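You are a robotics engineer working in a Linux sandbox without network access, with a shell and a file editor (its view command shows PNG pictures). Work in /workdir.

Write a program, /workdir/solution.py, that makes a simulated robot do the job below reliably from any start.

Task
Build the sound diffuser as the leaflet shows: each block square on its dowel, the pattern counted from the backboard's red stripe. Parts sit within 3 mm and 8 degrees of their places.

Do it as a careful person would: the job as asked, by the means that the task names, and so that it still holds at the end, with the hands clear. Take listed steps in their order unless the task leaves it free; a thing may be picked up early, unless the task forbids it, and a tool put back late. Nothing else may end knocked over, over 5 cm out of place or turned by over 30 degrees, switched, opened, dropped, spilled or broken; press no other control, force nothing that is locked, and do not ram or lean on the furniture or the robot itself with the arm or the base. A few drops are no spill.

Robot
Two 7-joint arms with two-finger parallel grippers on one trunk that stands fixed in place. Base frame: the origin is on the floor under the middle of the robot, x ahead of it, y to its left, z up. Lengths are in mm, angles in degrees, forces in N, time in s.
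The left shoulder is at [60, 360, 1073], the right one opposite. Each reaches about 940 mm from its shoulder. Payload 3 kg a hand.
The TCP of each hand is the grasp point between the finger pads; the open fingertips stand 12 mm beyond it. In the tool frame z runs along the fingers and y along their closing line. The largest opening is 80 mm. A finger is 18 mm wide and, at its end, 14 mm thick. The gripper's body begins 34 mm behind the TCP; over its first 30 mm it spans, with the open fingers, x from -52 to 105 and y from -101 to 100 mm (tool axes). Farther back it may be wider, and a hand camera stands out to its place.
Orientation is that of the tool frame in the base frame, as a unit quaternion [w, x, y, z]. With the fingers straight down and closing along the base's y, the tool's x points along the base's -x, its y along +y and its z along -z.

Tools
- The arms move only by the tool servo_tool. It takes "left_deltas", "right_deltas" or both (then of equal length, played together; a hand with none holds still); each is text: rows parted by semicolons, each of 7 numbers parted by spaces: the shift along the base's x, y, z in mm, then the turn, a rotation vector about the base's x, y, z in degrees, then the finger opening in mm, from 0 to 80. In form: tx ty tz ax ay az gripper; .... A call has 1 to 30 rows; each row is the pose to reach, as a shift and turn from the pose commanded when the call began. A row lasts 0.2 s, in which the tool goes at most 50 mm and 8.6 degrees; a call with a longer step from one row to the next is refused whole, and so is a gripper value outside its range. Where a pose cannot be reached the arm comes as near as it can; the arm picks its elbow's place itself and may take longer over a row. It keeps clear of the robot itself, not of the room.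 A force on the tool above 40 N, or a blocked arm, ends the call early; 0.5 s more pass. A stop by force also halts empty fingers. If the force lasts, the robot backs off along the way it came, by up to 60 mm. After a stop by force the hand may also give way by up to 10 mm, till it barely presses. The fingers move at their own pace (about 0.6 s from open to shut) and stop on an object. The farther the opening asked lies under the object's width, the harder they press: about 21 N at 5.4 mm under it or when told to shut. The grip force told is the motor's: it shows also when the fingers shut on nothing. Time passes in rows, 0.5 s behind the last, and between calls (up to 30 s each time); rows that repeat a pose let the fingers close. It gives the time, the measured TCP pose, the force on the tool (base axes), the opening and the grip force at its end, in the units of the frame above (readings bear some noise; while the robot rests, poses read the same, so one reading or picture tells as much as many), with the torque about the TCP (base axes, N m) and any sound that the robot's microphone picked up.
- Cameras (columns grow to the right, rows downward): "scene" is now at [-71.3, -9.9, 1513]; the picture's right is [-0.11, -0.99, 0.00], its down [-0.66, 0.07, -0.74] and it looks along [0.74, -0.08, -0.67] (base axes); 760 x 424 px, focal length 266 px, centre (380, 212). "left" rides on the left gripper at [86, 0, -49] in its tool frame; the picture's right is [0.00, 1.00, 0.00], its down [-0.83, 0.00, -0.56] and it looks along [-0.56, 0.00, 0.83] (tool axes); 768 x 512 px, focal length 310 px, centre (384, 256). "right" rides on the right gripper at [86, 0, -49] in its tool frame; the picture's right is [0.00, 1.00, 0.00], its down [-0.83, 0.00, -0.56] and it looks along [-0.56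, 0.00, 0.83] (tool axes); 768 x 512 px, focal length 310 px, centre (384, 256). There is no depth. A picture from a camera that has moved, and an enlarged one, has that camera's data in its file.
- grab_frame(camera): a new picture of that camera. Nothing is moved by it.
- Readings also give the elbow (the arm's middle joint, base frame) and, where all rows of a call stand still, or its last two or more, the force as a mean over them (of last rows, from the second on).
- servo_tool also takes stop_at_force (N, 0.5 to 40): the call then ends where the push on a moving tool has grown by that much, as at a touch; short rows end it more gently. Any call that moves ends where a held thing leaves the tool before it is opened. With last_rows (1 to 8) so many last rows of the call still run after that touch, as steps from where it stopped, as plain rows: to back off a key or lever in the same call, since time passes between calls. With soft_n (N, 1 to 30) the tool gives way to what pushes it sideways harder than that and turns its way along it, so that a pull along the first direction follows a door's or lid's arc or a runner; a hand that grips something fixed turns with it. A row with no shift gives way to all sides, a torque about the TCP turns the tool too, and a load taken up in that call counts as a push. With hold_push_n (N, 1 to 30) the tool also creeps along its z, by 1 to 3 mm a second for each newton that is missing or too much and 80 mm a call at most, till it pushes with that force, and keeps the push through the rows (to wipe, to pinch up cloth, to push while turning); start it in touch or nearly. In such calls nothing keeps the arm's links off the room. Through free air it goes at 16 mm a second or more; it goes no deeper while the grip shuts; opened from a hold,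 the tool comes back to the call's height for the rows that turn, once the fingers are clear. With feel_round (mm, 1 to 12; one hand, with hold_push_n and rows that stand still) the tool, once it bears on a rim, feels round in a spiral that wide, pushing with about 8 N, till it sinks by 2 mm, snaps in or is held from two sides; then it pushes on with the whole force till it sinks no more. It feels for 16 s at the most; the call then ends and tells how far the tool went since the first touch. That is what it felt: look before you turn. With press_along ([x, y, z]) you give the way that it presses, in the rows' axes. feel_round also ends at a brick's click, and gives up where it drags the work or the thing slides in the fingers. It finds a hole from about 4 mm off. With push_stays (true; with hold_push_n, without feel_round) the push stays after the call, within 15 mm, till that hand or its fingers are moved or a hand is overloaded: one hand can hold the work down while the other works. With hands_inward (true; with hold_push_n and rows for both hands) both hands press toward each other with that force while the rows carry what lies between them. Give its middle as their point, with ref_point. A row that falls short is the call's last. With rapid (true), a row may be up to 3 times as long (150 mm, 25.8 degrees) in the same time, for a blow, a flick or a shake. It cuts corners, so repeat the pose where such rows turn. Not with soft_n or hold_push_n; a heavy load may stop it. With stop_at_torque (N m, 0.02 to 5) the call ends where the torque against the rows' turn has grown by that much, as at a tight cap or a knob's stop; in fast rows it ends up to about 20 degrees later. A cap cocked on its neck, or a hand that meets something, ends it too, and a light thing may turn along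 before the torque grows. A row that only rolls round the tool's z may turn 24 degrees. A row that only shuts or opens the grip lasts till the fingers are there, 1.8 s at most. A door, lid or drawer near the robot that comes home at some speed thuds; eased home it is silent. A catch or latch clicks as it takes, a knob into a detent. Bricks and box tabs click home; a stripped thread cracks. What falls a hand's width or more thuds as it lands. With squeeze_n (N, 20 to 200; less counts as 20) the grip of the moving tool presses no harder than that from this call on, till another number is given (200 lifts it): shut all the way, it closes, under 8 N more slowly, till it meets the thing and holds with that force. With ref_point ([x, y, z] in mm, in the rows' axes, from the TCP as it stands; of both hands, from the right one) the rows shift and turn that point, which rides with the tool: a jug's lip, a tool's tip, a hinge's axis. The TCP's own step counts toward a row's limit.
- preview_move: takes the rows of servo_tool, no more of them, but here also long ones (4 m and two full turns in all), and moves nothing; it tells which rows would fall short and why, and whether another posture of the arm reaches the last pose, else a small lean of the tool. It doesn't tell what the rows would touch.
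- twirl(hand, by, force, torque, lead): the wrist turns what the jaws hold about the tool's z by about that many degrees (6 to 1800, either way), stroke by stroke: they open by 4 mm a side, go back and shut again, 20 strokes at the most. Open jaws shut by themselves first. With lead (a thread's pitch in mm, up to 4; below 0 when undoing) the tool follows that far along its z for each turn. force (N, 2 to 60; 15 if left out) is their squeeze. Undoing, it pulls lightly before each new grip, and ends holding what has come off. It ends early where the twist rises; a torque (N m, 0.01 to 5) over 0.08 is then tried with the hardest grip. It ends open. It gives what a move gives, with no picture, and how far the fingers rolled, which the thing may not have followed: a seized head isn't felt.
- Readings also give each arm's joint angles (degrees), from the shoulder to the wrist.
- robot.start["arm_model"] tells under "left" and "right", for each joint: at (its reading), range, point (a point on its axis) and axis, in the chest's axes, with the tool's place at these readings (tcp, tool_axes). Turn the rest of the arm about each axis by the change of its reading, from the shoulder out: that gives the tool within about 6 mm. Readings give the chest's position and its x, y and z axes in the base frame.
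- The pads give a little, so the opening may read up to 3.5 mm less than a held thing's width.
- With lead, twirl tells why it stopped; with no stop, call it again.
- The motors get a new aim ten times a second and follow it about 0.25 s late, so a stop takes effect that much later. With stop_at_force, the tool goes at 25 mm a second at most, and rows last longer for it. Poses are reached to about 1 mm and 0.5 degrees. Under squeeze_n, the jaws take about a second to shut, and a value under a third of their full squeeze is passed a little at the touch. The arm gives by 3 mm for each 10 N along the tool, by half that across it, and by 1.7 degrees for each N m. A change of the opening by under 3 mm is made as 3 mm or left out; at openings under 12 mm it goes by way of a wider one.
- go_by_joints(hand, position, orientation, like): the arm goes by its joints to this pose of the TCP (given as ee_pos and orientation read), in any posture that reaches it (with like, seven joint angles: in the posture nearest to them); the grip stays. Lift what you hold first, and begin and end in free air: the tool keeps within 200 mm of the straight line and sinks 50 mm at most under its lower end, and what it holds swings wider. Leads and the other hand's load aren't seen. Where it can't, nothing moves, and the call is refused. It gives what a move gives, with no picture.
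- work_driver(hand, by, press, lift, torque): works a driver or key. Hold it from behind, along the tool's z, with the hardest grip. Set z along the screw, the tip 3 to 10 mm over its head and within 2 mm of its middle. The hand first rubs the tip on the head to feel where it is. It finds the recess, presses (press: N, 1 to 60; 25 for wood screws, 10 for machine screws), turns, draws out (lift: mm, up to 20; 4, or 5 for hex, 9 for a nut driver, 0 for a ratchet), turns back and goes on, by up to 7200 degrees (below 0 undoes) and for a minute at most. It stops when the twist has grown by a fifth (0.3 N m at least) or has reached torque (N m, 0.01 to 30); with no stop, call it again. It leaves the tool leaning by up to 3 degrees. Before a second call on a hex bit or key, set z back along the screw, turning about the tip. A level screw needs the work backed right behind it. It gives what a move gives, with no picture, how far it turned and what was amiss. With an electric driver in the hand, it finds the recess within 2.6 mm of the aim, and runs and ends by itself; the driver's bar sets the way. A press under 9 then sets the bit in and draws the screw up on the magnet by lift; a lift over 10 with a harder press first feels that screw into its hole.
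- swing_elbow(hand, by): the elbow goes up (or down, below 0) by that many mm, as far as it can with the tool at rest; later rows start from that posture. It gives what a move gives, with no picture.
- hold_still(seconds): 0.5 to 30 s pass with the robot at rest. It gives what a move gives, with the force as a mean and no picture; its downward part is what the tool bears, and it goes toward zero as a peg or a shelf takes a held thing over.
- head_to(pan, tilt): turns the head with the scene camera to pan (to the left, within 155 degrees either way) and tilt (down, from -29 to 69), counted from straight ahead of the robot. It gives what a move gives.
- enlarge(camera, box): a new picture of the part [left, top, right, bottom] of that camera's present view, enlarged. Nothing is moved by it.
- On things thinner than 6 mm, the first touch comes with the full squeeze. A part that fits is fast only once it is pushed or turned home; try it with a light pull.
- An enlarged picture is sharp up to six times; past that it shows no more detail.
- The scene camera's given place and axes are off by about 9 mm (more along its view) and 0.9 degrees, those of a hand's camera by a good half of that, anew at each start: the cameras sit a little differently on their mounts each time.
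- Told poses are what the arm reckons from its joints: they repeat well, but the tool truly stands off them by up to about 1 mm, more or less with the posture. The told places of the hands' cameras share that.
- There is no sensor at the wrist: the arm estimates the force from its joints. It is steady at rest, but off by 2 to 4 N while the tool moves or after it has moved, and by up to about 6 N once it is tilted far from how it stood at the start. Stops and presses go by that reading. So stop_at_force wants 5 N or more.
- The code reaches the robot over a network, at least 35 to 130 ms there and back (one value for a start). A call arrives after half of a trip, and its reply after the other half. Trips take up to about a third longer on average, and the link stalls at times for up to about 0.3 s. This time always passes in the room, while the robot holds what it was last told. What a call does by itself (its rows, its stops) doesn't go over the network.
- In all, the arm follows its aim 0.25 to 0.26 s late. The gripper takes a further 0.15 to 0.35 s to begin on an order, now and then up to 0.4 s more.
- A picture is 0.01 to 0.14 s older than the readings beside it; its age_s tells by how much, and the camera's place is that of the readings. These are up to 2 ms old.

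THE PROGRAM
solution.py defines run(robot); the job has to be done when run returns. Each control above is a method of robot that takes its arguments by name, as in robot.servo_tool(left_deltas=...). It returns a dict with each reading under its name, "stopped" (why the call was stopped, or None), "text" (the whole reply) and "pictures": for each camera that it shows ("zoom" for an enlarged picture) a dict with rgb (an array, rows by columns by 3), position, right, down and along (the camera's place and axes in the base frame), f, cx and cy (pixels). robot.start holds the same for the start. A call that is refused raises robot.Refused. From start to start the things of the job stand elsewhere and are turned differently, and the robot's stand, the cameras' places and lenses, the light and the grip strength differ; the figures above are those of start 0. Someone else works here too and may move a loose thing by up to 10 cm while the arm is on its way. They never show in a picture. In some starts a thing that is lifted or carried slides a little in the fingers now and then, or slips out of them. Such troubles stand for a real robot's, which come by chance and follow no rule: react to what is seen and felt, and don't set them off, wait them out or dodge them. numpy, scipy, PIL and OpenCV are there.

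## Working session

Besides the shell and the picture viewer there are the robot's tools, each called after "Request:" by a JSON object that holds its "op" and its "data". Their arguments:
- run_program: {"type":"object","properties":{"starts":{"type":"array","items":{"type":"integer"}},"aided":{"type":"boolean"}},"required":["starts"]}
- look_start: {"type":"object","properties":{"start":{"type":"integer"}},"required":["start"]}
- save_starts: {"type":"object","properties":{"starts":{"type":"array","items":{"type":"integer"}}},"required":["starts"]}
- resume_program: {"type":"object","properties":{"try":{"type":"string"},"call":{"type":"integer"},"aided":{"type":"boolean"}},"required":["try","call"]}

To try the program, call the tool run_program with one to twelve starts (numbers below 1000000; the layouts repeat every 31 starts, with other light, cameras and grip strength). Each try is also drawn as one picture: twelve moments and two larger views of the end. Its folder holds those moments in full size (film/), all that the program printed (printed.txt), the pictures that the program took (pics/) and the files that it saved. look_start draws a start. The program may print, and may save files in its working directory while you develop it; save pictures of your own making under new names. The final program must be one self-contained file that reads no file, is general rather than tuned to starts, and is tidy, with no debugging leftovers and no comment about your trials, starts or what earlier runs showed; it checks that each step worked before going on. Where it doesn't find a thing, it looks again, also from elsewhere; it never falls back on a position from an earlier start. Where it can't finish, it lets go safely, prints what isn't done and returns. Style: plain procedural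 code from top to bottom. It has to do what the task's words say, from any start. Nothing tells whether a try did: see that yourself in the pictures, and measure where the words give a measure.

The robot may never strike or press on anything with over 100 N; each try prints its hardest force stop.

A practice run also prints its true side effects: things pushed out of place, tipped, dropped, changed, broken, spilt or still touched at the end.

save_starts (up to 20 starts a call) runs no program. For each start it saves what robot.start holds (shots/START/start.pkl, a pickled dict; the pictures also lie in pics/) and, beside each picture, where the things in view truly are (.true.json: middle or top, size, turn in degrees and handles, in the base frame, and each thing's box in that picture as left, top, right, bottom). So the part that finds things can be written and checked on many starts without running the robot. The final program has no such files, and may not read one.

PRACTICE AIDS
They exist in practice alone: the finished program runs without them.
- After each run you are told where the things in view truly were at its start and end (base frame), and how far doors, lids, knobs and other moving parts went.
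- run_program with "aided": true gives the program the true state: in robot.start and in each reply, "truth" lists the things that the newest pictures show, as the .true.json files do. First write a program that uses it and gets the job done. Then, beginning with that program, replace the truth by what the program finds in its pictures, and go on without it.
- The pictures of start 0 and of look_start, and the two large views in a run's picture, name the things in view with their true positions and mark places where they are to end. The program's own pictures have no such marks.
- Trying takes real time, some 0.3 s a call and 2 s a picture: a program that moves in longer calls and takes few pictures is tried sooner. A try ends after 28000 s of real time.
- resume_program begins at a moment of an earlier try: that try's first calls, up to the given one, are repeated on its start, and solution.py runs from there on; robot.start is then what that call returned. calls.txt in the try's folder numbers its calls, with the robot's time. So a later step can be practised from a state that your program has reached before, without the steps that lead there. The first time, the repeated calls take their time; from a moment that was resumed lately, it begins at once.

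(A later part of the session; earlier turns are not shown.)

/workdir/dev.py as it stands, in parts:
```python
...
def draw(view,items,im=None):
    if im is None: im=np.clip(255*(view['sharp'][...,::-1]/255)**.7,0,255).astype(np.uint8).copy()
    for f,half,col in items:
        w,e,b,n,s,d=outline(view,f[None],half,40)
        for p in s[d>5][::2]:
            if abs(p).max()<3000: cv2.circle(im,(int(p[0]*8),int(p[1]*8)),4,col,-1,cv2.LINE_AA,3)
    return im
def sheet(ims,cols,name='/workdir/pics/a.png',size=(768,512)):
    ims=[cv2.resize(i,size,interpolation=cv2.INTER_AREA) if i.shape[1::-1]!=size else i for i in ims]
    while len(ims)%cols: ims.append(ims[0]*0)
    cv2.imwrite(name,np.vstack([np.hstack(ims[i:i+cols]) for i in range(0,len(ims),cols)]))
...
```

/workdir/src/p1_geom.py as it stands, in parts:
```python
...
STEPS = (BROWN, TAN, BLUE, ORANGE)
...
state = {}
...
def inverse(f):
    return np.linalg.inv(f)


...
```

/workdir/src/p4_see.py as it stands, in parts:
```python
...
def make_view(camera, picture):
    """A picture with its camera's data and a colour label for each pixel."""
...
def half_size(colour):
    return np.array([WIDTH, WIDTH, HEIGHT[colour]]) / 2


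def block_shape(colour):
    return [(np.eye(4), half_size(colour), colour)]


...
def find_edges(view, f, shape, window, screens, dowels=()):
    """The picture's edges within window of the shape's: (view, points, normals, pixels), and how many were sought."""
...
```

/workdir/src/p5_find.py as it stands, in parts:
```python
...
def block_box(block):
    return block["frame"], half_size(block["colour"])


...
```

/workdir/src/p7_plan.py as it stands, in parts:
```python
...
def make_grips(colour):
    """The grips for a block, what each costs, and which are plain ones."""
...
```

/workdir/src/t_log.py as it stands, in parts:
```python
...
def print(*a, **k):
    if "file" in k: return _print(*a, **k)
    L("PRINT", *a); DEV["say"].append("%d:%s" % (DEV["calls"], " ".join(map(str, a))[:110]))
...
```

Request:
{"op": "run_program", "data": {"starts": [0,26,12], "aided": true}}

```text
start 0: the program ran to its end; ended at 2777 s after 1632 calls; force stops 0; side effects: none; picture: runs/010_start0/film.png
truly, at the start (base frame, mm): dowel backboard middle [777.0, -29.0, 756.0], turned -81.0 degrees; low block middle [723.0, 413.0, 755.0], turned -5.0 degrees; low block middle [704.0, 221.0, 764.0], turned -90.0 degrees; low block middle [753.0, -436.0, 755.0], turned 6.0 degrees; low block middle [704.0, -339.0, 764.0], turned -94.0 degrees; short block middle [735.0, 137.0, 767.0], turned -177.0 degrees; short block middle [704.0, 299.0, 776.0], turned -91.0 degrees; short block middle [582.0, -89.0, 767.0], turned 87.0 degrees; short block middle [704.0, -261.0, 776.0], turned -93.0 degrees; medium block middle [791.0, 314.0, 789.0], turned 63.0 degrees; medium block middle [597.0, 137.0, 780.0], turned 86.0 degrees; medium block middle [782.0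, -261.0, 789.0], turned -86.0 degrees; medium block middle [943.0, -288.0, 780.0], turned 36.0 degrees; tall block middle [782.0, 221.0, 801.0], turned -91.0 degrees; tall block middle [869.0, 395.0, 792.0], turned 49.0 degrees; tall block middle [782.0, -339.0, 801.0], turned -85.0 degrees
truly, at the end (base frame, mm): dowel backboard middle [756.0, -33.0, 756.0], turned -79.0 degrees; low block middle [846.0, -85.0, 773.0], turned 100.0 degrees; low block middle [776.0, 41.0, 773.0], turned 100.0 degrees; low block middle [740.0, -12.0, 773.0], turned -79.0 degrees; low block middle [703.0, -66.0, 773.0], turned -79.0 degrees; short block middle [757.0, -102.0, 785.0], turned -169.0 degrees; short block middle [686.0, 23.0, 785.0], turned 100.0 degrees; short block middle [829.0, 5.0, 785.0], turned -170.0 degrees; short block middle [792.0, -49.0, 785.0], turned -80.0 degrees; medium block middle [731.0, 32.0, 798.0], turned -169.0 degrees; medium block middle [838.0, -40.0, 798.0], turned 11.0 degrees; medium block middle [785.0, -4.0, 798.0], turned -78.0 degrees; medium block middle [712.0, -111.0, 798.0], turned 10.0 degrees; tall block middle [821.0, 49.0, 810.0], turned -170.0 degrees; tall block middle [869.0, 395.0, 792.0], turned 49.0 degrees; tall block middle [571.0, -759.0, 762.0], turned -62.0 degrees
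2777s sim, 3424s real, 12 placed; oes not go onto its dowel | 705:Trouble: the medium block does not go onto its dowel | 818:Trouble: the medium block does not go onto its dowel | 965:Trouble: the medium block has slid too far in the fingers | 982:Trouble: there is no free spot for the medium block | 1091:Trouble: the right arm was stopped: stopped in row 4 (right hand): the held thing left the tool; the commanded | 1186:Trouble: the tall block does not go onto its dowel | 1293:Trouble: the tall block does not go onto its dowel | 1410:Trouble: the tall block does not go onto its dowel | 1529:Trouble: the tall block does not go onto its dowel | 1572:Trouble: no short block can be brought to its dowel | 1602:Trouble: no short block can be brought to its dowel | 1632:Trouble: no short block can be brought to its dowel | 1632:Not done: these dowels (row from the stripe, column) have no block: [(0, 1), (1, 2), (2, 3), (3, 1)]

start 26: the program ran to its end; ended at 1489 s after 755 calls; force stops 0; side effects: diffuser low on the floor; picture: runs/010_start26/film.png
truly, at the start (base frame, mm): dowel backboard middle [764.0, 32.0, 756.0], turned 1.0 degrees; low block middle [580.0, 327.0, 762.0], turned 180.0 degrees; low block middle [703.0, 266.0, 764.0], turned -87.0 degrees; low block middle [650.0, -439.0, 755.0], turned -88.0 degrees; low block middle [716.0, -285.0, 764.0], turned -23.0 degrees; short block middle [606.0, -7.0, 767.0], turned -153.0 degrees; short block middle [699.0, 344.0, 776.0], turned -88.0 degrees; short block middle [599.0, -126.0, 767.0], turned -94.0 degrees; short block middle [704.0, -211.0, 776.0], turned -93.0 degrees; medium block middle [777.0, 348.0, 789.0], turned -83.0 degrees; medium block middle [610.0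, 155.0, 780.0], turned 115.0 degrees; medium block middle [782.0, -211.0, 789.0], turned -86.0 degrees; medium block middle [764.0, -136.0, 780.0], turned -56.0 degrees; tall block middle [781.0, 270.0, 801.0], turned -88.0 degrees; tall block middle [918.0, 391.0, 792.0], turned -109.0 degrees; tall block middle [782.0, -289.0, 801.0], turned -85.0 degrees
truly, at the end (base frame, mm): dowel backboard middle [762.0, 29.0, 756.0], turned 0.0 degrees; low block middle [785.0, -29.0, 773.0], turned -89.0 degrees; low block middle [830.0, 108.0, 773.0], turned -91.0 degrees; low block middle [449.0, 135.0, 15.0], turned 169.0 degrees; low block middle [739.0, 16.0, 773.0], turned 0.0 degrees; short block middle [606.0, -7.0, 767.0], turned -153.0 degrees; short block middle [642.0, 564.0, 767.0], turned -105.0 degrees; short block middle [599.0, -126.0, 767.0], turned -94.0 degrees; short block middle [704.0, -211.0, 776.0], turned -93.0 degrees; medium block middle [777.0, 348.0, 789.0], turned -83.0 degrees; medium block middle [644.0, 340.0, 789.0], turned 135.0 degrees; medium block middle [782.0, -211.0, 789.0], turned -86.0 degrees; medium block middle [764.0, -136.0, 780.0], turned -56.0 degrees; tall block middle [781.0, 270.0, 801.0], turned -88.0 degrees; tall block middle [918.0, 391.0, 792.0], turned -109.0 degrees; tall block middle [643.0, -525.0, 792.0], turned -150.0 degrees
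1488s sim, 1823s real, 3 placed; 70:Trouble: the low block has slid too far in the fingers | 71:Trouble: there is no free spot for the low block | 134:Trouble: the right arm was stopped: stopped in row 5 (right hand): the held thing left the tool; the commanded | 432:Trouble: the low block has slid too far in the fingers | 486:Trouble: the low block has slid too far in the fingers | 537:Trouble: the low block has slid too far in the fingers | 587:Trouble: the low block has slid too far in the fingers | 639:Trouble: the low block has slid too far in the fingers | 691:Trouble: the left arm was stopped: stopped in row 4 (left hand): the held thing left the tool; the commanded p | 725:Trouble: no low block can be brought to its dowel | 755:Trouble: no low block can be brought to its dowel | 755:Not done: these dowels (row from the stripe, column) have no block: [(0, 0), (0, 1), (0, 3), (1, 0), (1, 2), (

start 12: the program ran to its end; ended at 1808 s after 945 calls; force stops 0; side effects: none; picture: runs/010_start12/film.png
truly, at the start (base frame, mm): dowel backboard middle [790.0, 23.0, 756.0], turned -85.0 degrees; low block middle [593.0, 137.0, 755.0], turned 156.0 degrees; low block middle [696.0, 217.0, 764.0], turned -93.0 degrees; low block middle [574.0, -278.0, 761.0], turned -136.0 degrees; low block middle [704.0, -364.0, 764.0], turned 15.0 degrees; short block middle [627.0, 295.0, 776.0], turned 116.0 degrees; short block middle [700.0, 294.0, 776.0], turned -95.0 degrees; short block middle [733.0, -498.0, 767.0], turned 140.0 degrees; short block middle [648.0, -243.0, 776.0], turned 175.0 degrees; medium block middle [778.0, 290.0, 789.0], turned -90.0 degrees; medium block middle [801.0, 404.0, 780.0], turned 105.0 degrees; medium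 block middle [782.0, -261.0, 789.0], turned -86.0 degrees; medium block middle [860.0, -426.0, 775.0], turned 89.0 degrees; tall block middle [774.0, 212.0, 801.0], turned -94.0 degrees; tall block middle [730.0, 509.0, 792.0], turned 116.0 degrees; tall block middle [786.0, -330.0, 801.0], turned 63.0 degrees
truly, at the end (base frame, mm): dowel backboard middle [790.0, 24.0, 756.0], turned -85.0 degrees; low block middle [874.0, -37.0, 773.0], turned -175.0 degrees; low block middle [775.0, 46.0, 773.0], turned -175.0 degrees; low block middle [816.0, 95.0, 773.0], turned -174.0 degrees; low block middle [734.0, -4.0, 773.0], turned 96.0 degrees; short block middle [866.0, 54.0, 785.0], turned 5.0 degrees; short block middle [725.0, 87.0, 785.0], turned -174.0 degrees; short block middle [825.0, 4.0, 785.0], turned -85.0 degrees; short block middle [783.0, -45.0, 785.0], turned 96.0 degrees; medium block middle [771.0, 91.0, 798.0], turned 5.0 degrees; medium block middle [820.0, 50.0, 798.0], turned 6.0 degrees; medium block middle [738.0, -50.0, 798.0], turned -176.0 degrees; medium block middle [869.0, 9.0, 798.0], turned -175.0 degrees; tall block middle [774.0, 212.0, 801.0], turned -94.0 degrees; tall block middle [861.0, 99.0, 810.0], turned 5.0 degrees; tall block middle [625.0, 28.0, 792.0], turned 60.0 degrees
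1808s sim, 2203s real, 13 placed; 559:Trouble: the tall block does not go onto its dowel | 675:Trouble: the tall block does not go onto its dowel | 786:Trouble: the tall block does not go onto its dowel | 827:Trouble: no short block can be brought to its dowel | 857:Trouble: no short block can be brought to its dowel | 887:Trouble: no short block can be brought to its dowel | 915:Trouble: no short block can be brought to its dowel | 945:Trouble: no short block can be brought to its dowel | 945:Not done: these dowels (row from the stripe, column) have no block: [(0, 1), (1, 2), (3, 1)]
```

```bash
cd /workdir; sed -n 1,75p runs/010_start26/log.txt | cut -c1-190
```

```text
  30   56.0   pic 15 board 0.89 shift [-0.  -0.   0.1] turn -0.04
  30   56.0 SURVEY 97s pic 15 16 blocks, placed 0 board [763.8  30.3 756.6] 0.7 leaflet [971. -90. 744.] 2413314213244231
  30   56.0 MOVE low right [ 649. -440.  752.] -> (0, 2) lean 15 14 skew 0 cost 12  1s grip [0. 0. 8.] gz 1.0
  31   79.9   travel right [0.5 0.  0.3] dq [-11   0  12  -1  -9   2   5]
  32   79.9   pic 16 evidence 0.86 err [ 0.2  0.2 -3.3] dyaw -0.2 tilt 0
  33   82.1   lower 0.0 [-0.  -0.2 -0.3] [-0.3  0.1 -0.1]
  34   82.1   pic 17 evidence 0.86 err [ 0.1  0.1 -3. ] dyaw -0.3 tilt 0
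  36   85.4   lower 0.0 [ 0.2  0.2 -0. ] [-0.2  0.1 -0.1]
  38   88.7   gap 43.7
  40   96.7   travel right [-0.2 -0.1 85.2] dq [0 0 0 0 0 0 0]
  41   96.7   pic 18 held 0.71 shift [ 0.  -1.5 -0.9] turn [-0.  -0.6  0.1] err [-1.6 -1.1 -2.7] dyaw -0.3 tilt 0
  41   96.7   pic 18 board 0.89 shift [-0.9  0.1 -0.5] turn -0.22
  42  101.7   lower 0.0 [ 0.2 -0.4  0.1] [-0.1  0.2 -0.2]
  43  101.7   pic 19 held 0.59 shift [ 0.2 -0.  -0.1] turn [ 0.   0.1 -0.1] err [-1.  -0.5 -1.9] dyaw 0.3 tilt 0
  43  101.7   pic 19 held 0.50 shift [-0.7 -0.2 -0.5] turn [ 0.1 -2.4 -0.7] err [-1.4  0.7  1.4] dyaw 0.7 tilt 0
  43  101.7   pic 19 held 0.75 shift [-1.  -0.1 -0.5] turn [-0.4 -1.5 -0.5] err [ -0.7 -19.5  -5.7] dyaw 1.9 tilt 0
  43  101.7   pic 19 board 0.80 shift [-0.1  1.6  0.1] turn 0.27
  47  106.0   lower 0.0 [ -4.2 -11.8   8.6] [14.3 -0.2  0.6]
  52  109.1   pic 20 held 0.68 shift [ 1.3 -0.6 -0.9] turn [-0.3  1.  -0.8] err [ -1.9 -19.4   1.2] dyaw 2.2 tilt 18
  52  109.1   pic 20 board 0.78 shift [-0.  -0.9  0.2] turn 0.04
  56  112.6   lower 0.0 [-10.3  -9.8   8.2] [12.2 -0.4  1.3]
  61  115.7   pic 21 held 0.64 shift [ 2.4 -0.  -1.3] turn [-0.1  0.9 -0.4] err [ -1.5 -17.1   2.9] dyaw 2.5 tilt 20
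  61  115.7   pic 21 board 0.82 shift [0.2 0.2 0.2] turn -0.03
  65  119.1   lower 0.0 [-14.5  -8.4   8.7] [11.3 -0.5  1.3]
  70  122.5   pic 22 held 0.60 shift [ 2.1 -0.3 -1.2] turn [-0.2  1.  -0.3] err [ -2.7 -14.8   4.8] dyaw 2.5 tilt 23
  70  122.5   pic 22 held 0.76 shift [ 3.8 -0.4 -2.6] turn [-0.1  2.9 -0.1] err [ -2.1 -25.8   2.8] dyaw 1.3 tilt 23
  70  122.5   pic 22 board 0.74 shift [-0.3 -0.2  0.1] turn -0.00
  70  122.5 PRINT Trouble: the low block has slid too far in the fingers
  71  124.1 PRINT Trouble: there is no free spot for the low block
  72  126.4    stop: stopped in row 8 (right hand): the force on the tool changed by as much as was asked; the commanded pose now lies on the row's line, as far along as t
  72  126.4   lower 53.1 [ 0.2  0.5 53.1] [ 0.1 -0.1  0. ]
 104  186.8   pic 37 board 0.83 shift [ 1.1 -0.8 -0.5] turn -0.04
 104  186.8 SURVEY 69s pic 37 16 blocks, placed 0 board [763.8  30.3 756.2] 0.7 leaflet [971. -90. 744.] 2413314213244231
 104  186.8 MOVE low right [768. -26. 779.] -> [ 644. -462.  758.] lean 2 22 skew 0 cost 50  4s grip [-7.  0.  8.] gz 1.0
 106  204.9   travel right [ 0.1 -0.8  0.3] dq [-12   2  21  -1 -21   2   8]
 107  204.9   pic 38 evidence 0.79 err [ 0.  -1.  -2.7] dyaw 0.0 tilt 25
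 108  208.0   lower 0.0 [0.  0.8 0.3] [ 0.3 -0.2 -0.2]
 109  208.0   pic 39 evidence 0.65 err [ 0.6 -0.8 -2.9] dyaw 0.1 tilt 25
 113  213.5   lower 0.0 [0.2 0.5 0.4] [-0.   0.   0.1]
 115  216.4   gap 43.7
 116  220.7   travel right [ 0.  -0.1 99. ] dq [-22   2  24  -1 -12   4   7]
 117  220.7   pic 40 held 0.77 shift [ 0.4 -1.4 -0.5] turn [-0.3 -1.2  0.6] err [-0.1 -0.9 -2.4] dyaw 0.1 tilt 1
 119  227.1   lower 0.0 [-0.1  0.2 -0.3] [-0.1 -0.2  0. ]
 120  229.6    stop: stopped in row 9 (right hand): the force on the tool changed by as much as was asked; the commanded pose now lies on the row's line, as far along as t
 120  229.6   lower 7.4 [ 0.4 -0.1  7.4] [0.2 0.1 0.2]
 123  233.7 MOVE low right [ 644. -462.  753.] -> (0, 2) lean 14 14 skew 0 cost 12  2s grip [-0.  0.  8.] gz 1.0
 124  236.9   travel right [-0.6 -0.1 -0.1] dq [-22   2  23  -1 -16   5  10]
 125  236.9   pic 41 evidence 0.86 err [-0.4 -0.2 -3.2] dyaw -0.0 tilt 0
 126  239.4   lower 0.0 [ 0.5  0.2 -0.4] [-0.2  0.   0.1]
 127  239.4   pic 42 evidence 0.86 err [-0.3 -0.6 -3.2] dyaw 0.1 tilt 0
 131  244.8   lower 0.0 [-0.1  0.3 -0.2] [-0.2  0.  -0.1]
 133  247.6   gap 43.7
 134  249.0    stop: stopped in row 5 (right hand): the held thing left the tool; the commanded pose is now the measured one
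 134  249.0 PRINT Trouble: the right arm was stopped: stopped in row 5 (right hand): the held thing left the tool; the commanded pose is now the measured one
 166  308.7   pic 57 board 0.87 shift [ 0.  -0.1  0.4] turn 0.01
 166  308.7 SURVEY 69s pic 57 16 blocks, placed 0 board [763.9  30.2 756.6] 0.7 leaflet [971. -90. 744.] 2413314213244231
 166  308.7 MOVE low left [580. 326. 762.] -> (0, 2) lean 18 37 skew 0 cost 18  1s grip [-0.  0.  8.] gz 1.0
 167  319.7   travel left [-0.1 -0.5  0.1] dq [-42   9  44  -1 -26   4  18]
 168  319.7   pic 58 evidence 0.86 err [ 0.7 -0.  -2.2] dyaw 0.1 tilt 20
 169  322.1   lower 0.0 [-0.1  0.2  0.6] [ 0.1 -0.2 -0.2]
 170  322.1   pic 59 evidence 0.82 err [ 1.2 -1.1 -2. ] dyaw -0.0 tilt 20
 173  326.5   lower 0.0 [-0.4  0.6 -0.1] [-0.1 -0.1 -0.2]
 175  329.3   gap 43.7
 176  334.3   travel left [ 0.2  0.2 38. ] dq [-18   6  32   2 -37  -6  14]
 177  334.3   pic 60 held 0.78 shift [-0.8 -0.7 -1.3] turn [ 0.1 -1.7 -0. ] err [ 0.4  0.8 -1.7] dyaw -0.5 tilt 3
 177  334.3   pic 60 board 0.87 shift [0.9 0.7 0.3] turn -0.11
 178  338.2   lower 0.0 [ 0.2 -0.1 -0.1] [ 0.  -0.1 -0. ]
 179  338.2   pic 61 held 0.78 shift [-0.2 -0.   0.2] turn [ 0.2  0.  -0.1] err [ 0.7  0.7 -2.3] dyaw -0.3 tilt 1
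 179  338.2   pic 61 board 0.65 shift [0.1 0.1 0.5] turn 0.05
 181  340.6   lower 0.0 [ 0.1 -0.4  0.1] [-0.1 -0.3  0.1]
 182  342.5    stop: stopped in row 7 (left hand): the force on the tool changed by as much as was asked; the commanded pose now lies on the row's line, as far along as th
 182  342.5   lower 14.5 [ 0.8  1.3 14.5] [-0.  -0.2  0.1]
 184  343.5   pic 62 held 0.78 shift [ 0.1 -0.  -0.1] turn [0.  0.  0.1] err [ 0.4  0.9 -2.2] dyaw -0.4 tilt 1
 184  343.5   pic 62 board 0.66 shift [-0.1  0.  -0.1] turn 0.05
 188  347.6   lower 0.0 [-0.7 -1.   0.3] [-0.  -0.1 -0.1]
```

```bash
cd /workdir && n=$(grep -n "MOVE tall" runs/010_start12/log.txt | head -1 | cut -d: -f1); sed -n "$((n-20)),$((n+62))p" runs/010_start12/log.txt | cut -c1-170; ls runs/010_start12/pics | head -8;  ls runs/010_start12/pics | wc -l
```

```text
 422  760.5   lower 0.0 [ 0.6 -0.6  4.1] [-0.  0. -0.]
 426  765.0   pic 92 evidence 0.80 err [0.3 0.  0.2] dyaw -0.0 tilt 0
 426  765.0   seated (1, 0) True turn -0.1 off [0. 0. 0.]
 426  765.0 MOVE medium right [ 781. -261.  789.] -> (0, 3) lean 7 7 skew 0 cost 1  1s grip [ 0.  0. 26.] gz 1.0
 429  776.8   travel right [ 0.  -0.1  1.2] dq [-11   1  15  -1 -12   2   6]
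 430  776.8   pic 93 evidence 0.68 err [-0.4  1.4 -1.2] dyaw 0.0 tilt 0
 431  779.3   lower 0.0 [-0.5 -0.2 -0.3] [-0.2 -0.1  0.1]
 432  779.3   pic 94 evidence 0.75 err [-0.4  0.8 -0.4] dyaw -0.2 tilt 0
 436  784.9   lower 0.0 [ 0.4 -0.4 -0.2] [ 0.2  0.2 -0.2]
 438  788.2   gap 43.9
 439  792.5   travel right [ 0.2  0.1 38.1] dq [-4  0  6  0 -5  0  2]
 440  792.5   pic 95 held 0.68 shift [0.2 0.4 0.8] turn [-0.3  0.5 -0. ] err [ 0.2  0.1 -1.1] dyaw 0.5 tilt 0
 440  792.5   pic 95 board 0.93 shift [-0.9 -0.1 -0.4] turn -0.13
 441  795.8   lower 0.0 [-0.2  0.   0.4] [-0.1  0.1  0. ]
 442  795.8   pic 96 held 0.68 shift [ 0.1  0.  -0. ] turn [-0.  -0.2 -0. ] err [ 0.6  0.7 -0.7] dyaw -0.0 tilt 0
 442  795.8   pic 96 board 0.95 shift [-0.  -0.2  0.2] turn -0.05
 443  798.9   lower 0.0 [0.1 0.2 0.6] [-0.1 -0.1  0.1]
 445  802.2   lower 0.0 [1.4 0.6 3.4] [0.1 0.2 0.1]
 449  806.9   pic 97 evidence 0.86 err [ 0.   0.8 -0.9] dyaw -0.2 tilt 0
 449  806.9   seated (0, 3) True turn -0.1 off [-0. -0.  0.]
 449  806.9 MOVE tall left [730. 510. 794.] -> (3, 0) lean 22 22 skew 0 cost 6  2s grip [-0.  -0.  38.5] gz 1.0
 452  818.7   travel left [ 0.2 -0.3 -0.3] dq [ 3  0 -4  0  3 -1 -1]
 453  818.7   pic 98 evidence 0.36 err [ 0.  -0.8  0.1] dyaw 0.3 tilt 0
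 454  821.2   lower 0.0 [0.2 0.7 0.3] [-0.2  0.2  0. ]
 455  821.2   pic 99 evidence 0.54 err [ 0.1 -0.5  0.3] dyaw 0.2 tilt 0
 456  823.8   lower 0.0 [ 0.3 -0.1  0.5] [-0.1 -0.   0.1]
 458  826.8   gap 43.9
 459  831.7   travel left [ 0.2 -0.7 12.6] dq [-12   2  21  -1 -21   3   8]
 460  831.7   pic 100 held 0.63 shift [-1.   0.4 -0.3] turn [ 0.1 -0.1 -0. ] err [-0.7 -0.1 -0.9] dyaw -0.1 tilt 0
 460  831.7   pic 100 board 0.97 shift [-0.  -0.  -0.8] turn 0.25
 461  833.7   lower 0.0 [-0.3  0.4  0.1] [ 0.1 -0.  -0.2]
 462  833.7   pic 101 held 0.61 shift [-0. -0.  0.] turn [ 0. -0.  0.] err [-0.1 -0.2 -1.2] dyaw -0.0 tilt 0
 462  833.7   pic 101 board 0.97 shift [-0.  -0.2 -0.4] turn 0.08
 463  837.9   lower 0.0 [-0.4  0.1  0.5] [-0.  -0.   0.3]
 467  843.2   lower 0.0 [-0.5 -0.8  4.6] [-0.1 -0.1 -0.3]
 471  847.6   pic 102 evidence 0.68 err [-0.6  0.2  0.1] dyaw -0.0 tilt 0
 471  847.6   seated (3, 0) True turn -0.2 off [0. 0. 0.]
 471  847.6 MOVE tall right [ 685. -134.  793.] -> (2, 3) lean 22 22 skew 0 cost 5  1s grip [ 0.   0.  38.5] gz 1.0
 474  861.5   travel right [ 0.3 -0.1  0.5] dq [-6  0  7  1 -6 -1  4]
 475  861.5   pic 103 evidence 0.86 err [-101.   197.1   -9.3] dyaw -2.5 tilt 0
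 476  864.0   lower 0.0 [ 0.1 -0.2  0.3] [0.2 0.3 0.1]
 477  864.0   pic 104 evidence 0.86 err [-100.8  197.    -9.1] dyaw -2.5 tilt 0
 478  866.6   lower 0.0 [ 0.1  0.3 -0.1] [ 0.2  0.2 -0.2]
 480  870.1   gap 43.9
 481  873.5   travel right [-0.4  0.2 -0.4] dq [ 10   1 -15   0  16   0  -8]
 482  873.5   pic 105 held 0.71 shift [ 0.7  0.1 -1.2] turn [ 0.1  0.6 -0.2] err [ -35.2 -140.8   98.9] dyaw 0.5 tilt 0
 482  873.5   pic 105 board 0.96 shift [-0.2  0.9  0.3] turn -0.01
 483  875.1   lower 0.0 [-0.  -0.1 -0.2] [-0.3  0.1 -0.2]
 484  875.1   pic 106 held 0.73 shift [0.1 0.1 0. ] turn [-0.1  0.1 -0.1] err [ -34.  -139.9   88.3] dyaw 0.1 tilt 0
 484  875.1   pic 106 board 0.97 shift [-0.   0.3 -0.1] turn -0.01
 485  879.3   lower 0.0 [0.7 0.1 0.4] [-0.2  0.3 -0. ]
 489  884.6   lower 0.0 [0.6 0.2 4.7] [ 0.1  0.2 -0.1]
 493  889.3   pic 107 evidence 0.77 err [ -32.7 -139.3   -0.3] dyaw -0.1 tilt 0
 493  889.3   seated (2, 3) True turn -0.3 off [ 0.  0. -0.]
 493  889.3 MOVE tall right [ 785. -330.  802.] -> (1, 2) lean 14 15 skew 0 cost 3  1s grip [ 0.   0.  38.5] gz 1.0
 494  893.8   travel right [-0.4  0.1  0.2] dq [-7  0  8  0 -6 -1  4]
 495  893.8   pic 108 evidence 0.86 err [-0.3  0.8 -0.3] dyaw 0.1 tilt 0
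 496  896.3   lower 0.0 [ 0.1 -0.3  0.2] [-0.  -0.3  0.3]
 497  896.3   pic 109 evidence 0.84 err [-0.4  0.8 -0.2] dyaw 0.4 tilt 0
 498  898.8   lower 0.0 [ 0.8 -0.2  0.1] [0.1 0.2 0. ]
 500  901.7   gap 43.9
 501  905.3   travel right [-0.4  0.3 -0.2] dq [ 4  0 -7  0  6  0 -3]
 502  905.3   pic 110 held 0.50 shift [ 0.5  0.2 -0.7] turn [ 0.2  0.4 -0.1] err [ 0.1  0.4 -0.1] dyaw 0.5 tilt 1
 502  905.3   pic 110 held 0.64 shift [-1.9  0.8  1. ] turn [-0.5  2.5  0.4] err [10.7  1.8 -7. ] dyaw 0.3 tilt 1
 502  905.3   pic 110 board 0.98 shift [ 0.8 -0.2 -0.5] turn -0.02
 503  907.2   lower 0.0 [0.5 0.3 0.1] [-0.1 -0.  -0.2]
 504  907.2   pic 111 held 0.62 shift [ 0.4  0.4 -0.5] turn [-0.6 -0.5  0.1] err [10.7  2.  -4.1] dyaw 0.3 tilt 11
 504  907.2   pic 111 board 0.97 shift [0.2 0.1 0.3] turn 0.04
 508  915.6   lower 0.0 [ 0.2 -0.3  0.8] [ 0.1 -0.5  0.1]
 510  918.7    stop: stopped in row 7 (right hand): the force on the tool changed by as much as was asked; the commanded pose now lies on the row's line, as far along as 
 510  918.7   lower 13.6 [ 0.7  0.4 13.6] [0.2 0.  0.2]
 512  921.1   pic 112 held 0.39 shift [ 2.9  0.3 -4.2] turn [ 0.4 -7.5  0.1] err [ 5.1  2.  -2. ] dyaw -0.3 tilt 12
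 512  921.1   pic 112 held 0.73 shift [-1.  -0.3 -0.3] turn [-0.1  1.1  0.1] err [11.8  1.9 -4.8] dyaw 0.5 tilt 12
 512  921.1   pic 112 board 0.98 shift [-0.3 -0.1 -0.1] turn -0.05
 514  927.5    stop: stopped in row 21 (right hand): the force on the tool changed by as much as was asked; the commanded pose now lies on the row's line, as far along as
 514  927.5   lower 11.1 [ 0.7  0.4 11.1] [ 0.1  0.1 -0. ]
 516  929.7   pic 113 held 0.68 shift [-0.8 -0.1  0.8] turn [-0.1  1.1  0. ] err [12.8  2.  -6.2] dyaw 0.0 tilt 11
 516  929.7   pic 113 board 0.98 shift [ 0.4 -0.   0. ] turn -0.00
 520  938.1    stop: stopped in row 21 (right hand): the force on the tool changed by as much as was asked; the commanded pose now lies on the row's line, as far along as
 520  938.1   lower 9.9 [ 0.7 -0.   9.9] [ 0.2 -0.2  0.2]
 522  940.3   pic 114 held 0.81 shift [-0.2  0.5  0.2] turn [0.1 0.3 0.1] err [13.1  2.2 -5.6] dyaw 0.7 tilt 12
 522  940.3   pic 114 board 0.97 shift [-0.3  0.1  0.2] turn 0.04
 525  947.7    stop: stopped in row 21 (right hand): the force on the tool changed by as much as was asked; the commanded pose now lies on the row's line, as far along as
000_left.json
000_left.png
000_right.json
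000_right.png
000_scene.json
000_scene.png
005_scene.json
005_scene.png
518
```

```bash
cd /workdir && cat >> dev.py <<'E'
import json,copy
_S={}
def snaps(run):
    if run not in _S: _S[run]=pickle.load(open(f'/workdir/runs/{run}/snaps.pkl','rb'))
    return _S[run]
_G={}
def load(run,n,restore=True):
    """restore state at picture n and give the view + truth"""
    s=snaps(run)[n]
    if restore:
        if not _G: _G.update({c:make_grips(c) for c in STEPS})
        state.clear(); state.update(copy.deepcopy(s['state'])); state['grips']=_G
    else: state['gap']=dict(s['state']['gap'])
    fn=glob.glob(f'/workdir/runs/{run}/pics/{s["call"]:03d}_*.png')
    pic=dict(s['pic'],rgb=cv2.imread(fn[0])[...,::-1])
    return make_view(s['cam'],pic),s['truth']
def bright(view,g=0.6):
    im=view['sharp'][...,::-1]/np.percentile(view['sharp'],97)
    return np.clip(255*np.clip(im,0,1)**g,0,255).astype(np.uint8).copy()
def dots(im,found,col=(0,255,0)):
    for p in found[3]: cv2.circle(im,(int(p[0]*8),int(p[1]*8)),12,col,-1,cv2.LINE_AA,3)
    return im
E
cat > t_h.py <<'E'
from dev import *
ims=[]
for run,n in [('010_start26',19),('010_start12',110),('010_start26',61),('010_start12',96)]:
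    v,T=load(run,n); ld=state['load']; c=ld['block']['colour']; f=v['tool']@inverse(ld['grip'])
    im=draw(v,[(f,half_size(c),(255,255,255))],bright(v)); found,cnt=find_edges(v,f,block_shape(c),3,[]); dots(im,found); print(len(found[1]),cnt); ims.append(im)
sheet(ims,2)
E
python t_h.py; sed -n '/^ 6[5-9][0-9] /p' runs/010_start26/log.txt | cut -c1-170 | tail -22
```

```text
 681 1328.4   pic 196 board 0.85 shift [ 0.3  0.9 -2.2] turn -0.05
 681 1328.4 SURVEY 55s pic 196 16 blocks, placed 3 board [762.1  28.2 755.8] 0.4 leaflet [971. -90. 743.] 2413314213244231
 681 1328.4 MOVE low left [614. 116. 761.] -> (2, 0) lean 52 37 skew 0 cost 34  12s grip [0. 7. 8.] gz 1.0
 683 1350.5   travel left [-0.   0.3 -0.1] dq [-30   8  35   2 -26 -12  14]
 684 1350.5   pic 197 evidence 0.86 err [ 0.4 -2.6 -2.3] dyaw -0.1 tilt 90
 685 1353.0   lower 0.0 [0.1 0.5 0.1] [ 0.2 -0.1  0.1]
 686 1353.0   pic 198 evidence 0.79 err [ 0.8 -1.  -2.7] dyaw 0.9 tilt 90
 688 1356.3   lower 0.0 [ 0.7 -0.3 -0.5] [-0.1  0.1 -0. ]
 690 1359.1   gap 43.7
 691 1360.4    stop: stopped in row 4 (left hand): the held thing left the tool; the commanded pose is now the measured one
 691 1360.4 PRINT Trouble: the left arm was stopped: stopped in row 4 (left hand): the held thing left the tool; the commanded pose is now the measured one
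 692 1362.2    text: ['heard: thud, thud']Traceback (most recent call last):
  File "/workdir/t_h.py", line 4, in <module>
    v,T=load(run,n); ld=state['load']; c=ld['block']['colour']; f=v['tool']@inverse(ld['grip'])
        ~~~~^^^^^^^
  File "/workdir/dev.py", line 49, in load
    pic=dict(s['pic'],rgb=cv2.imread(fn[0])[...,::-1])
                                     ~~^^^
IndexError: list index out of range
```

View /workdir/pics/a.png

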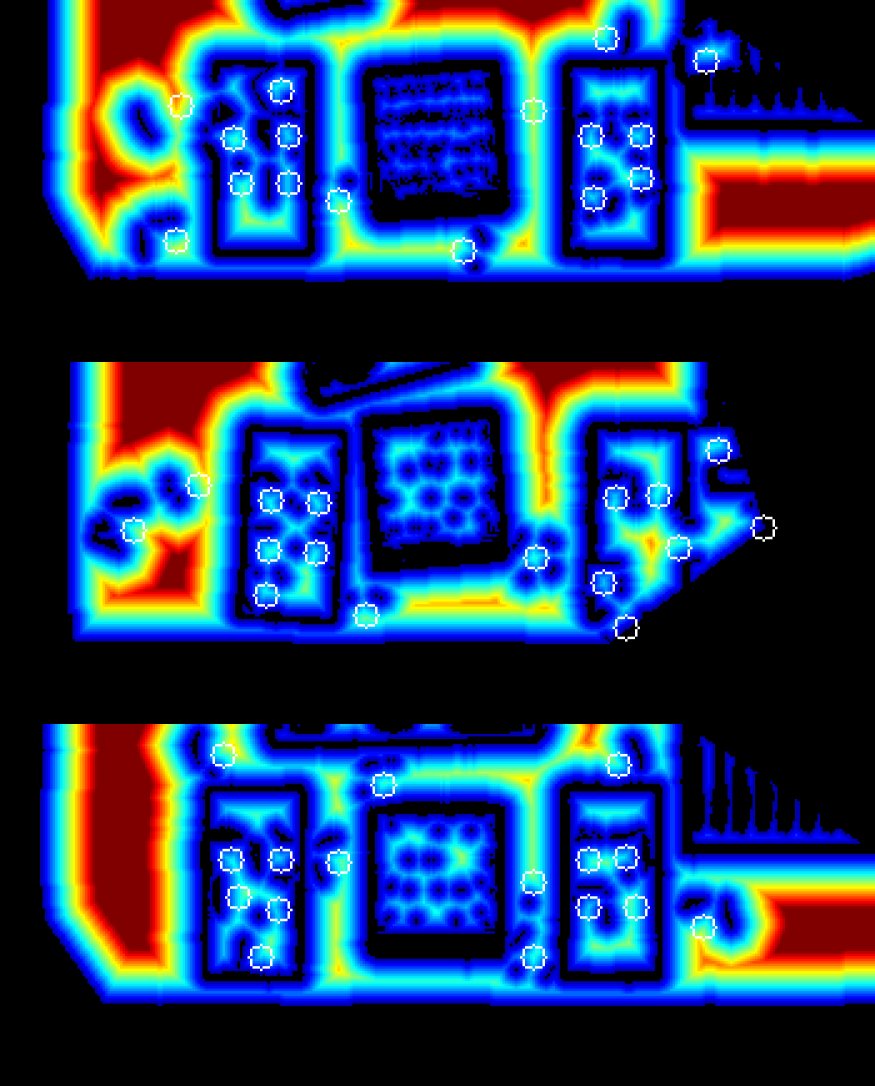

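```bash
cd /workdir && ls runs/010_start26/pics | grep png | head -24 | tr '\n' ' '; head -12 runs/010_start26/calls.txt | cut -c1-120; cat runs/010_start26/pics/005_scene.json; python - <<'E'
from dev import *
S=snaps('010_start26'); print([(n,S[n]['call'],S[n]['cam']) for n in range(1,12)])
E
```

```text
000_left.png 000_right.png 000_scene.png 005_scene.png 006_zoom.png 007_zoom.png 008_zoom.png 009_zoom.png 011_left.png 014_left.png 016_left.png 019_left.png 021_left.png 025_right.png 028_right.png 030_right.png 033_right.png 035_right.png 040_right.png 042_right.png 051_right.png 054_right.png 064_right.png 074_right.png 1 3.3 s servo_tool
2 6.5 s servo_tool
3 7.6 s head_to
4 7.6 s grab_frame
5 7.8 s enlarge
6 8.0 s enlarge
7 8.1 s enlarge
8 8.3 s enlarge
9 11.7 s servo_tool
10 11.7 s grab_frame
11 15.1 s servo_tool
12 15.2 s grab_frame
{"position": [-71.0, 0.1, 1512.6], "right": [0.0009, -1.0, 0.0], "down": [-0.6706, -0.0006, -0.7418], "along": [0.7418, 0.0007, -0.6706], "f": 266.5, "cx": 380.0, "cy": 212.0, "age_s": 0.102}[(1, 4, 'scene'), (2, 5, 'scene'), (3, 6, 'scene'), (4, 7, 'scene'), (5, 8, 'scene'), (6, 10, 'left'), (7, 12, 'left'), (8, 14, 'left'), (9, 16, 'left'), (10, 18, 'left'), (11, 21, 'right')]
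```

```bash
cd /workdir && python - <<'E'
p=open('dev.py').read()
p=p.replace('''    fn=glob.glob(f'/workdir/runs/{run}/pics/{s["call"]:03d}_*.png')
''','''    fn=[x for x in sorted(glob.glob(f'/workdir/runs/{run}/pics/*.png'),key=lambda x:int(os.path.basename(x).split('_')[0])) if not os.path.basename(x).startswith('000_')][n-1:]
''')
open('dev.py','w').write(p)
E
python t_h.py
```

```text
37 58
31 59
40 46
45 61
```

View /workdir/pics/a.png

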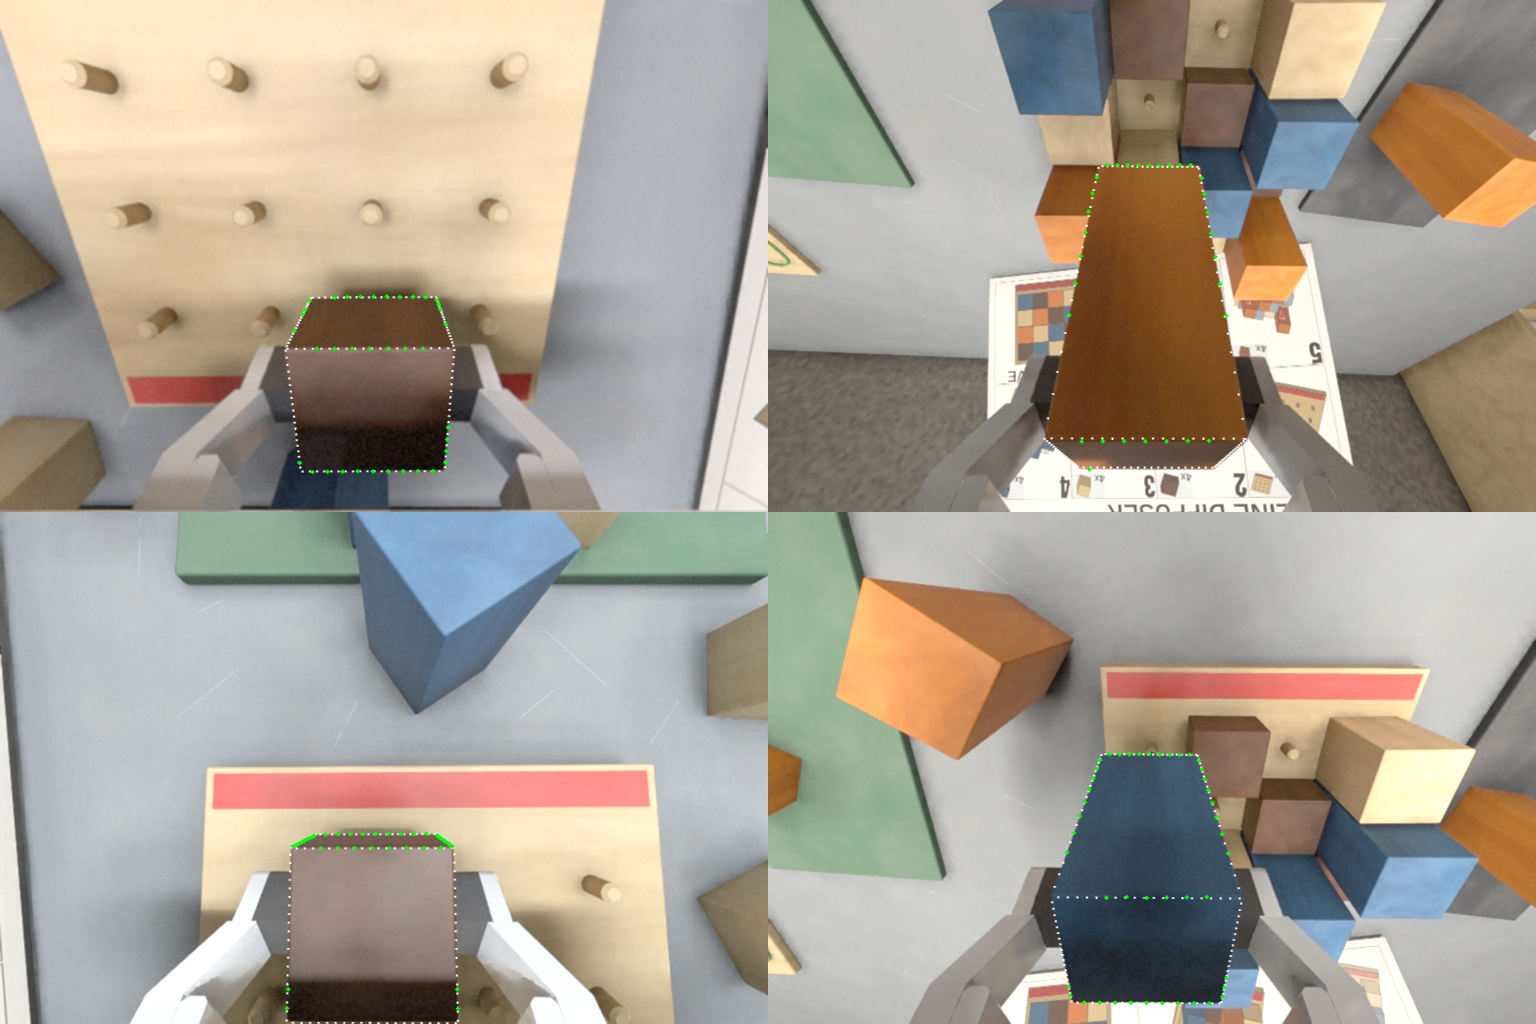

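```bash
cd /workdir && grep -B12 "left the tool" runs/010_start0/log.txt | cut -c1-150 | head -14; cat > t_h.py <<'E'
from dev import *
ims=[]
for run,n in [('010_start26',42),('010_start26',198)]:
    v,T=load(run,n); ims.append(draw(v,[(*block_box(b),(255,255,255)) for b in state['blocks']],bright(v)))
    print([ (t['centre'],t['tilt'],t['yaw']) for t in T if 'low' in t['name']])
for n in (43,199,200,201,202):
    print(n,[ (t['centre'],t['tilt'],t['yaw']) for t in snaps('010_start26')[n]['truth'] if 'low' in t['name']])
sheet(ims,2)
E
python t_h.py; sed -n '130,135p;688,693p' runs/010_start26/calls.txt; cat runs/010_start26/printed.txt | tail -3 | cut -c1-200; ls runs/010_start26 runs/010_start26/film
```

```text
1075 1831.6   pic 272 board 0.96 shift [-0.2 -0.  -0.1] turn 0.02
1076 1835.6   lower 0.0 [ 0.1  0.2 -0.3] [ 0.2 -0.2 -0.2]
1077 1837.8   lower 0.0 [ 0.3 -1.   4.1] [ 0.1 -0.2 -0. ]
1081 1842.3   pic 273 evidence 0.75 err [-0.4 -0.3 -2.2] dyaw 0.4 tilt 0
1081 1842.3   seated (3, 0) True turn -0.2 off [ 0. -0.  0.]
1081 1842.3 MOVE tall right [ 643. -716.  790.] -> (2, 3) lean 7 7 skew 0 cost 1  2s grip [-0.   0.  38.5] gz 1.0
1084 1854.2   travel right [ 0.2 -0.5  0.3] dq [ 16   1 -18  -1  14   2  -8]
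1085 1854.2   pic 274 evidence 0.80 err [-0.2 -0.5 -2.2] dyaw 0.2 tilt 0
1086 1856.4   lower 0.0 [-0.   0.4  0.7] [ 0.2  0.2 -0.1]
1087 1856.4   pic 275 evidence 0.79 err [ 0.2 -0.5 -1.7] dyaw 0.0 tilt 0
1088 1858.8   lower 0.0 [ 0.5 -0.2 -0.3] [0.2 0.2 0.1]
1090 1861.5   gap 43.8
1091 1862.7    stop: stopped in row 4 (right hand): the held thing left the tool; the commanded pose is now the measured one
1091 1862.7 PRINT Trouble: the right arm was stopped: stopped in row 4 (right hand): the held thing left the tool; the commanded pose is now the measu
[([580.0, 327.0, 762.0], 20, 180.0), ([703.0, 266.0, 764.0], 0, -87.0), ([644.0, -461.0, 755.0], 0, 150.0), ([716.0, -285.0, 764.0], 0, -23.0)]
[([785.0, -29.0, 773.0], 0, -89.0), ([830.0, 108.0, 773.0], 0, -91.0), ([614.0, 118.0, 762.0], 90, 60.0), ([739.0, 16.0, 773.0], 0, 0.0)]
43 [([580.0, 327.0, 762.0], 20, 180.0), ([703.0, 266.0, 764.0], 0, -87.0), ([720.0, -379.0, 762.0], 90, 89.0), ([716.0, -285.0, 764.0], 0, -23.0)]
199 [([785.0, -29.0, 773.0], 0, -89.0), ([830.0, 108.0, 773.0], 0, -91.0), ([449.0, 135.0, 15.0], 0, 169.0), ([739.0, 16.0, 773.0], 0, 0.0)]
200 [([785.0, -29.0, 773.0], 0, -89.0), ([830.0, 108.0, 773.0], 0, -91.0), ([449.0, 135.0, 15.0], 0, 169.0), ([739.0, 16.0, 773.0], 0, 0.0)]
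201 [([785.0, -29.0, 773.0], 0, -89.0), ([830.0, 108.0, 773.0], 0, -91.0), ([449.0, 135.0, 15.0], 0, 169.0), ([739.0, 16.0, 773.0], 0, 0.0)]
202 [([785.0, -29.0, 773.0], 0, -89.0), ([830.0, 108.0, 773.0], 0, -91.0), ([449.0, 135.0, 15.0], 0, 169.0), ([739.0, 16.0, 773.0], 0, 0.0)]
130 242.6 s servo_tool
131 244.8 s servo_tool
132 246.3 s servo_tool
133 247.6 s servo_tool
134 249.0 s servo_tool
135 250.6 s servo_tool
688 1356.3 s servo_tool
689 1357.9 s servo_tool
690 1359.1 s servo_tool
691 1360.4 s servo_tool
692 1362.2 s servo_tool
693 1363.6 s servo_tool
1488s sim, 1823s real, 3 placed; 70:Trouble: the low block has slid too far in the fingers | 71:Trouble: there is no free spot for the low block | 134:Trouble: the right arm was stopped: stopped in ro
runs/010_start26:
calls.txt
film
film.png
log.txt
pics
printed.txt
snaps.pkl
solution.py

runs/010_start26/film:
00_0s.png
01_56s.png
02_113s.png
03_174s.png
04_273s.png
05_383s.png
06_625s.png
07_815s.png
08_942s.png
09_1123s.png
10_1276s.png
11_1489s.png
```

View /workdir/pics/a.png

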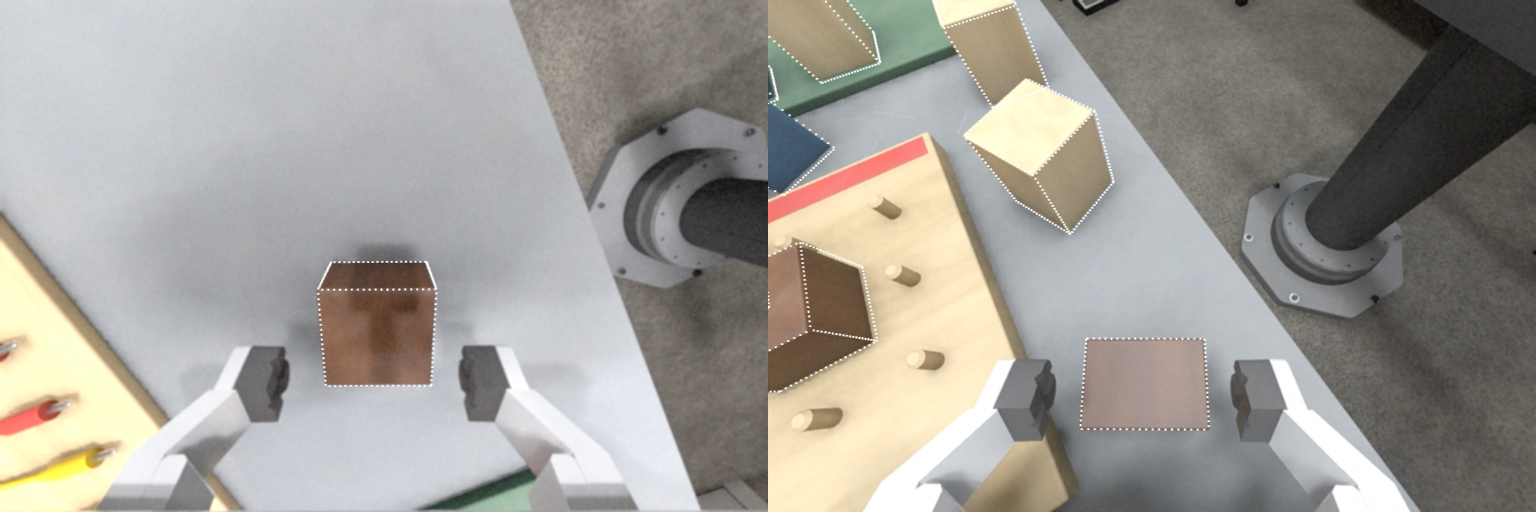

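```bash
cd /workdir && cat > mk_slip.sh <<'E'
cat > solution.py <<EOF
import numpy as np
def run(robot):
    H="$1"; G=$2; kw=dict($3)
    def show(tag, r):
        g=robot.grab_frame(camera=H); T=g["truth"]; T=T["things"] if isinstance(T,dict) else T
        p=np.array(r[H+"_ee_pos"]); t=min((t for t in T if "low" in t["name"]), key=lambda t: np.linalg.norm(p-t["centre"]))
        print(tag, p, r[H+"_finger_gap"], r[H+"_finger_force"], str(r["stopped"])[:40], t["centre"], t["tilt"], t["yaw"])
    def go(zs): return robot.servo_tool(**{H+"_deltas": "; ".join("0 0 %g 0 0 0 %g" % (z, G) for z in zs)}, **kw)
    show("shut", go([0]*5))
    r=go([7.5,15,22.5,30]); show("lift", r)
    if not r["stopped"]: show("lift2", go([10,20,30,40]))
    show("later", robot.hold_still(seconds=1))
EOF
E
sh mk_slip.sh right 41 ""
```

```text
(no output)
```

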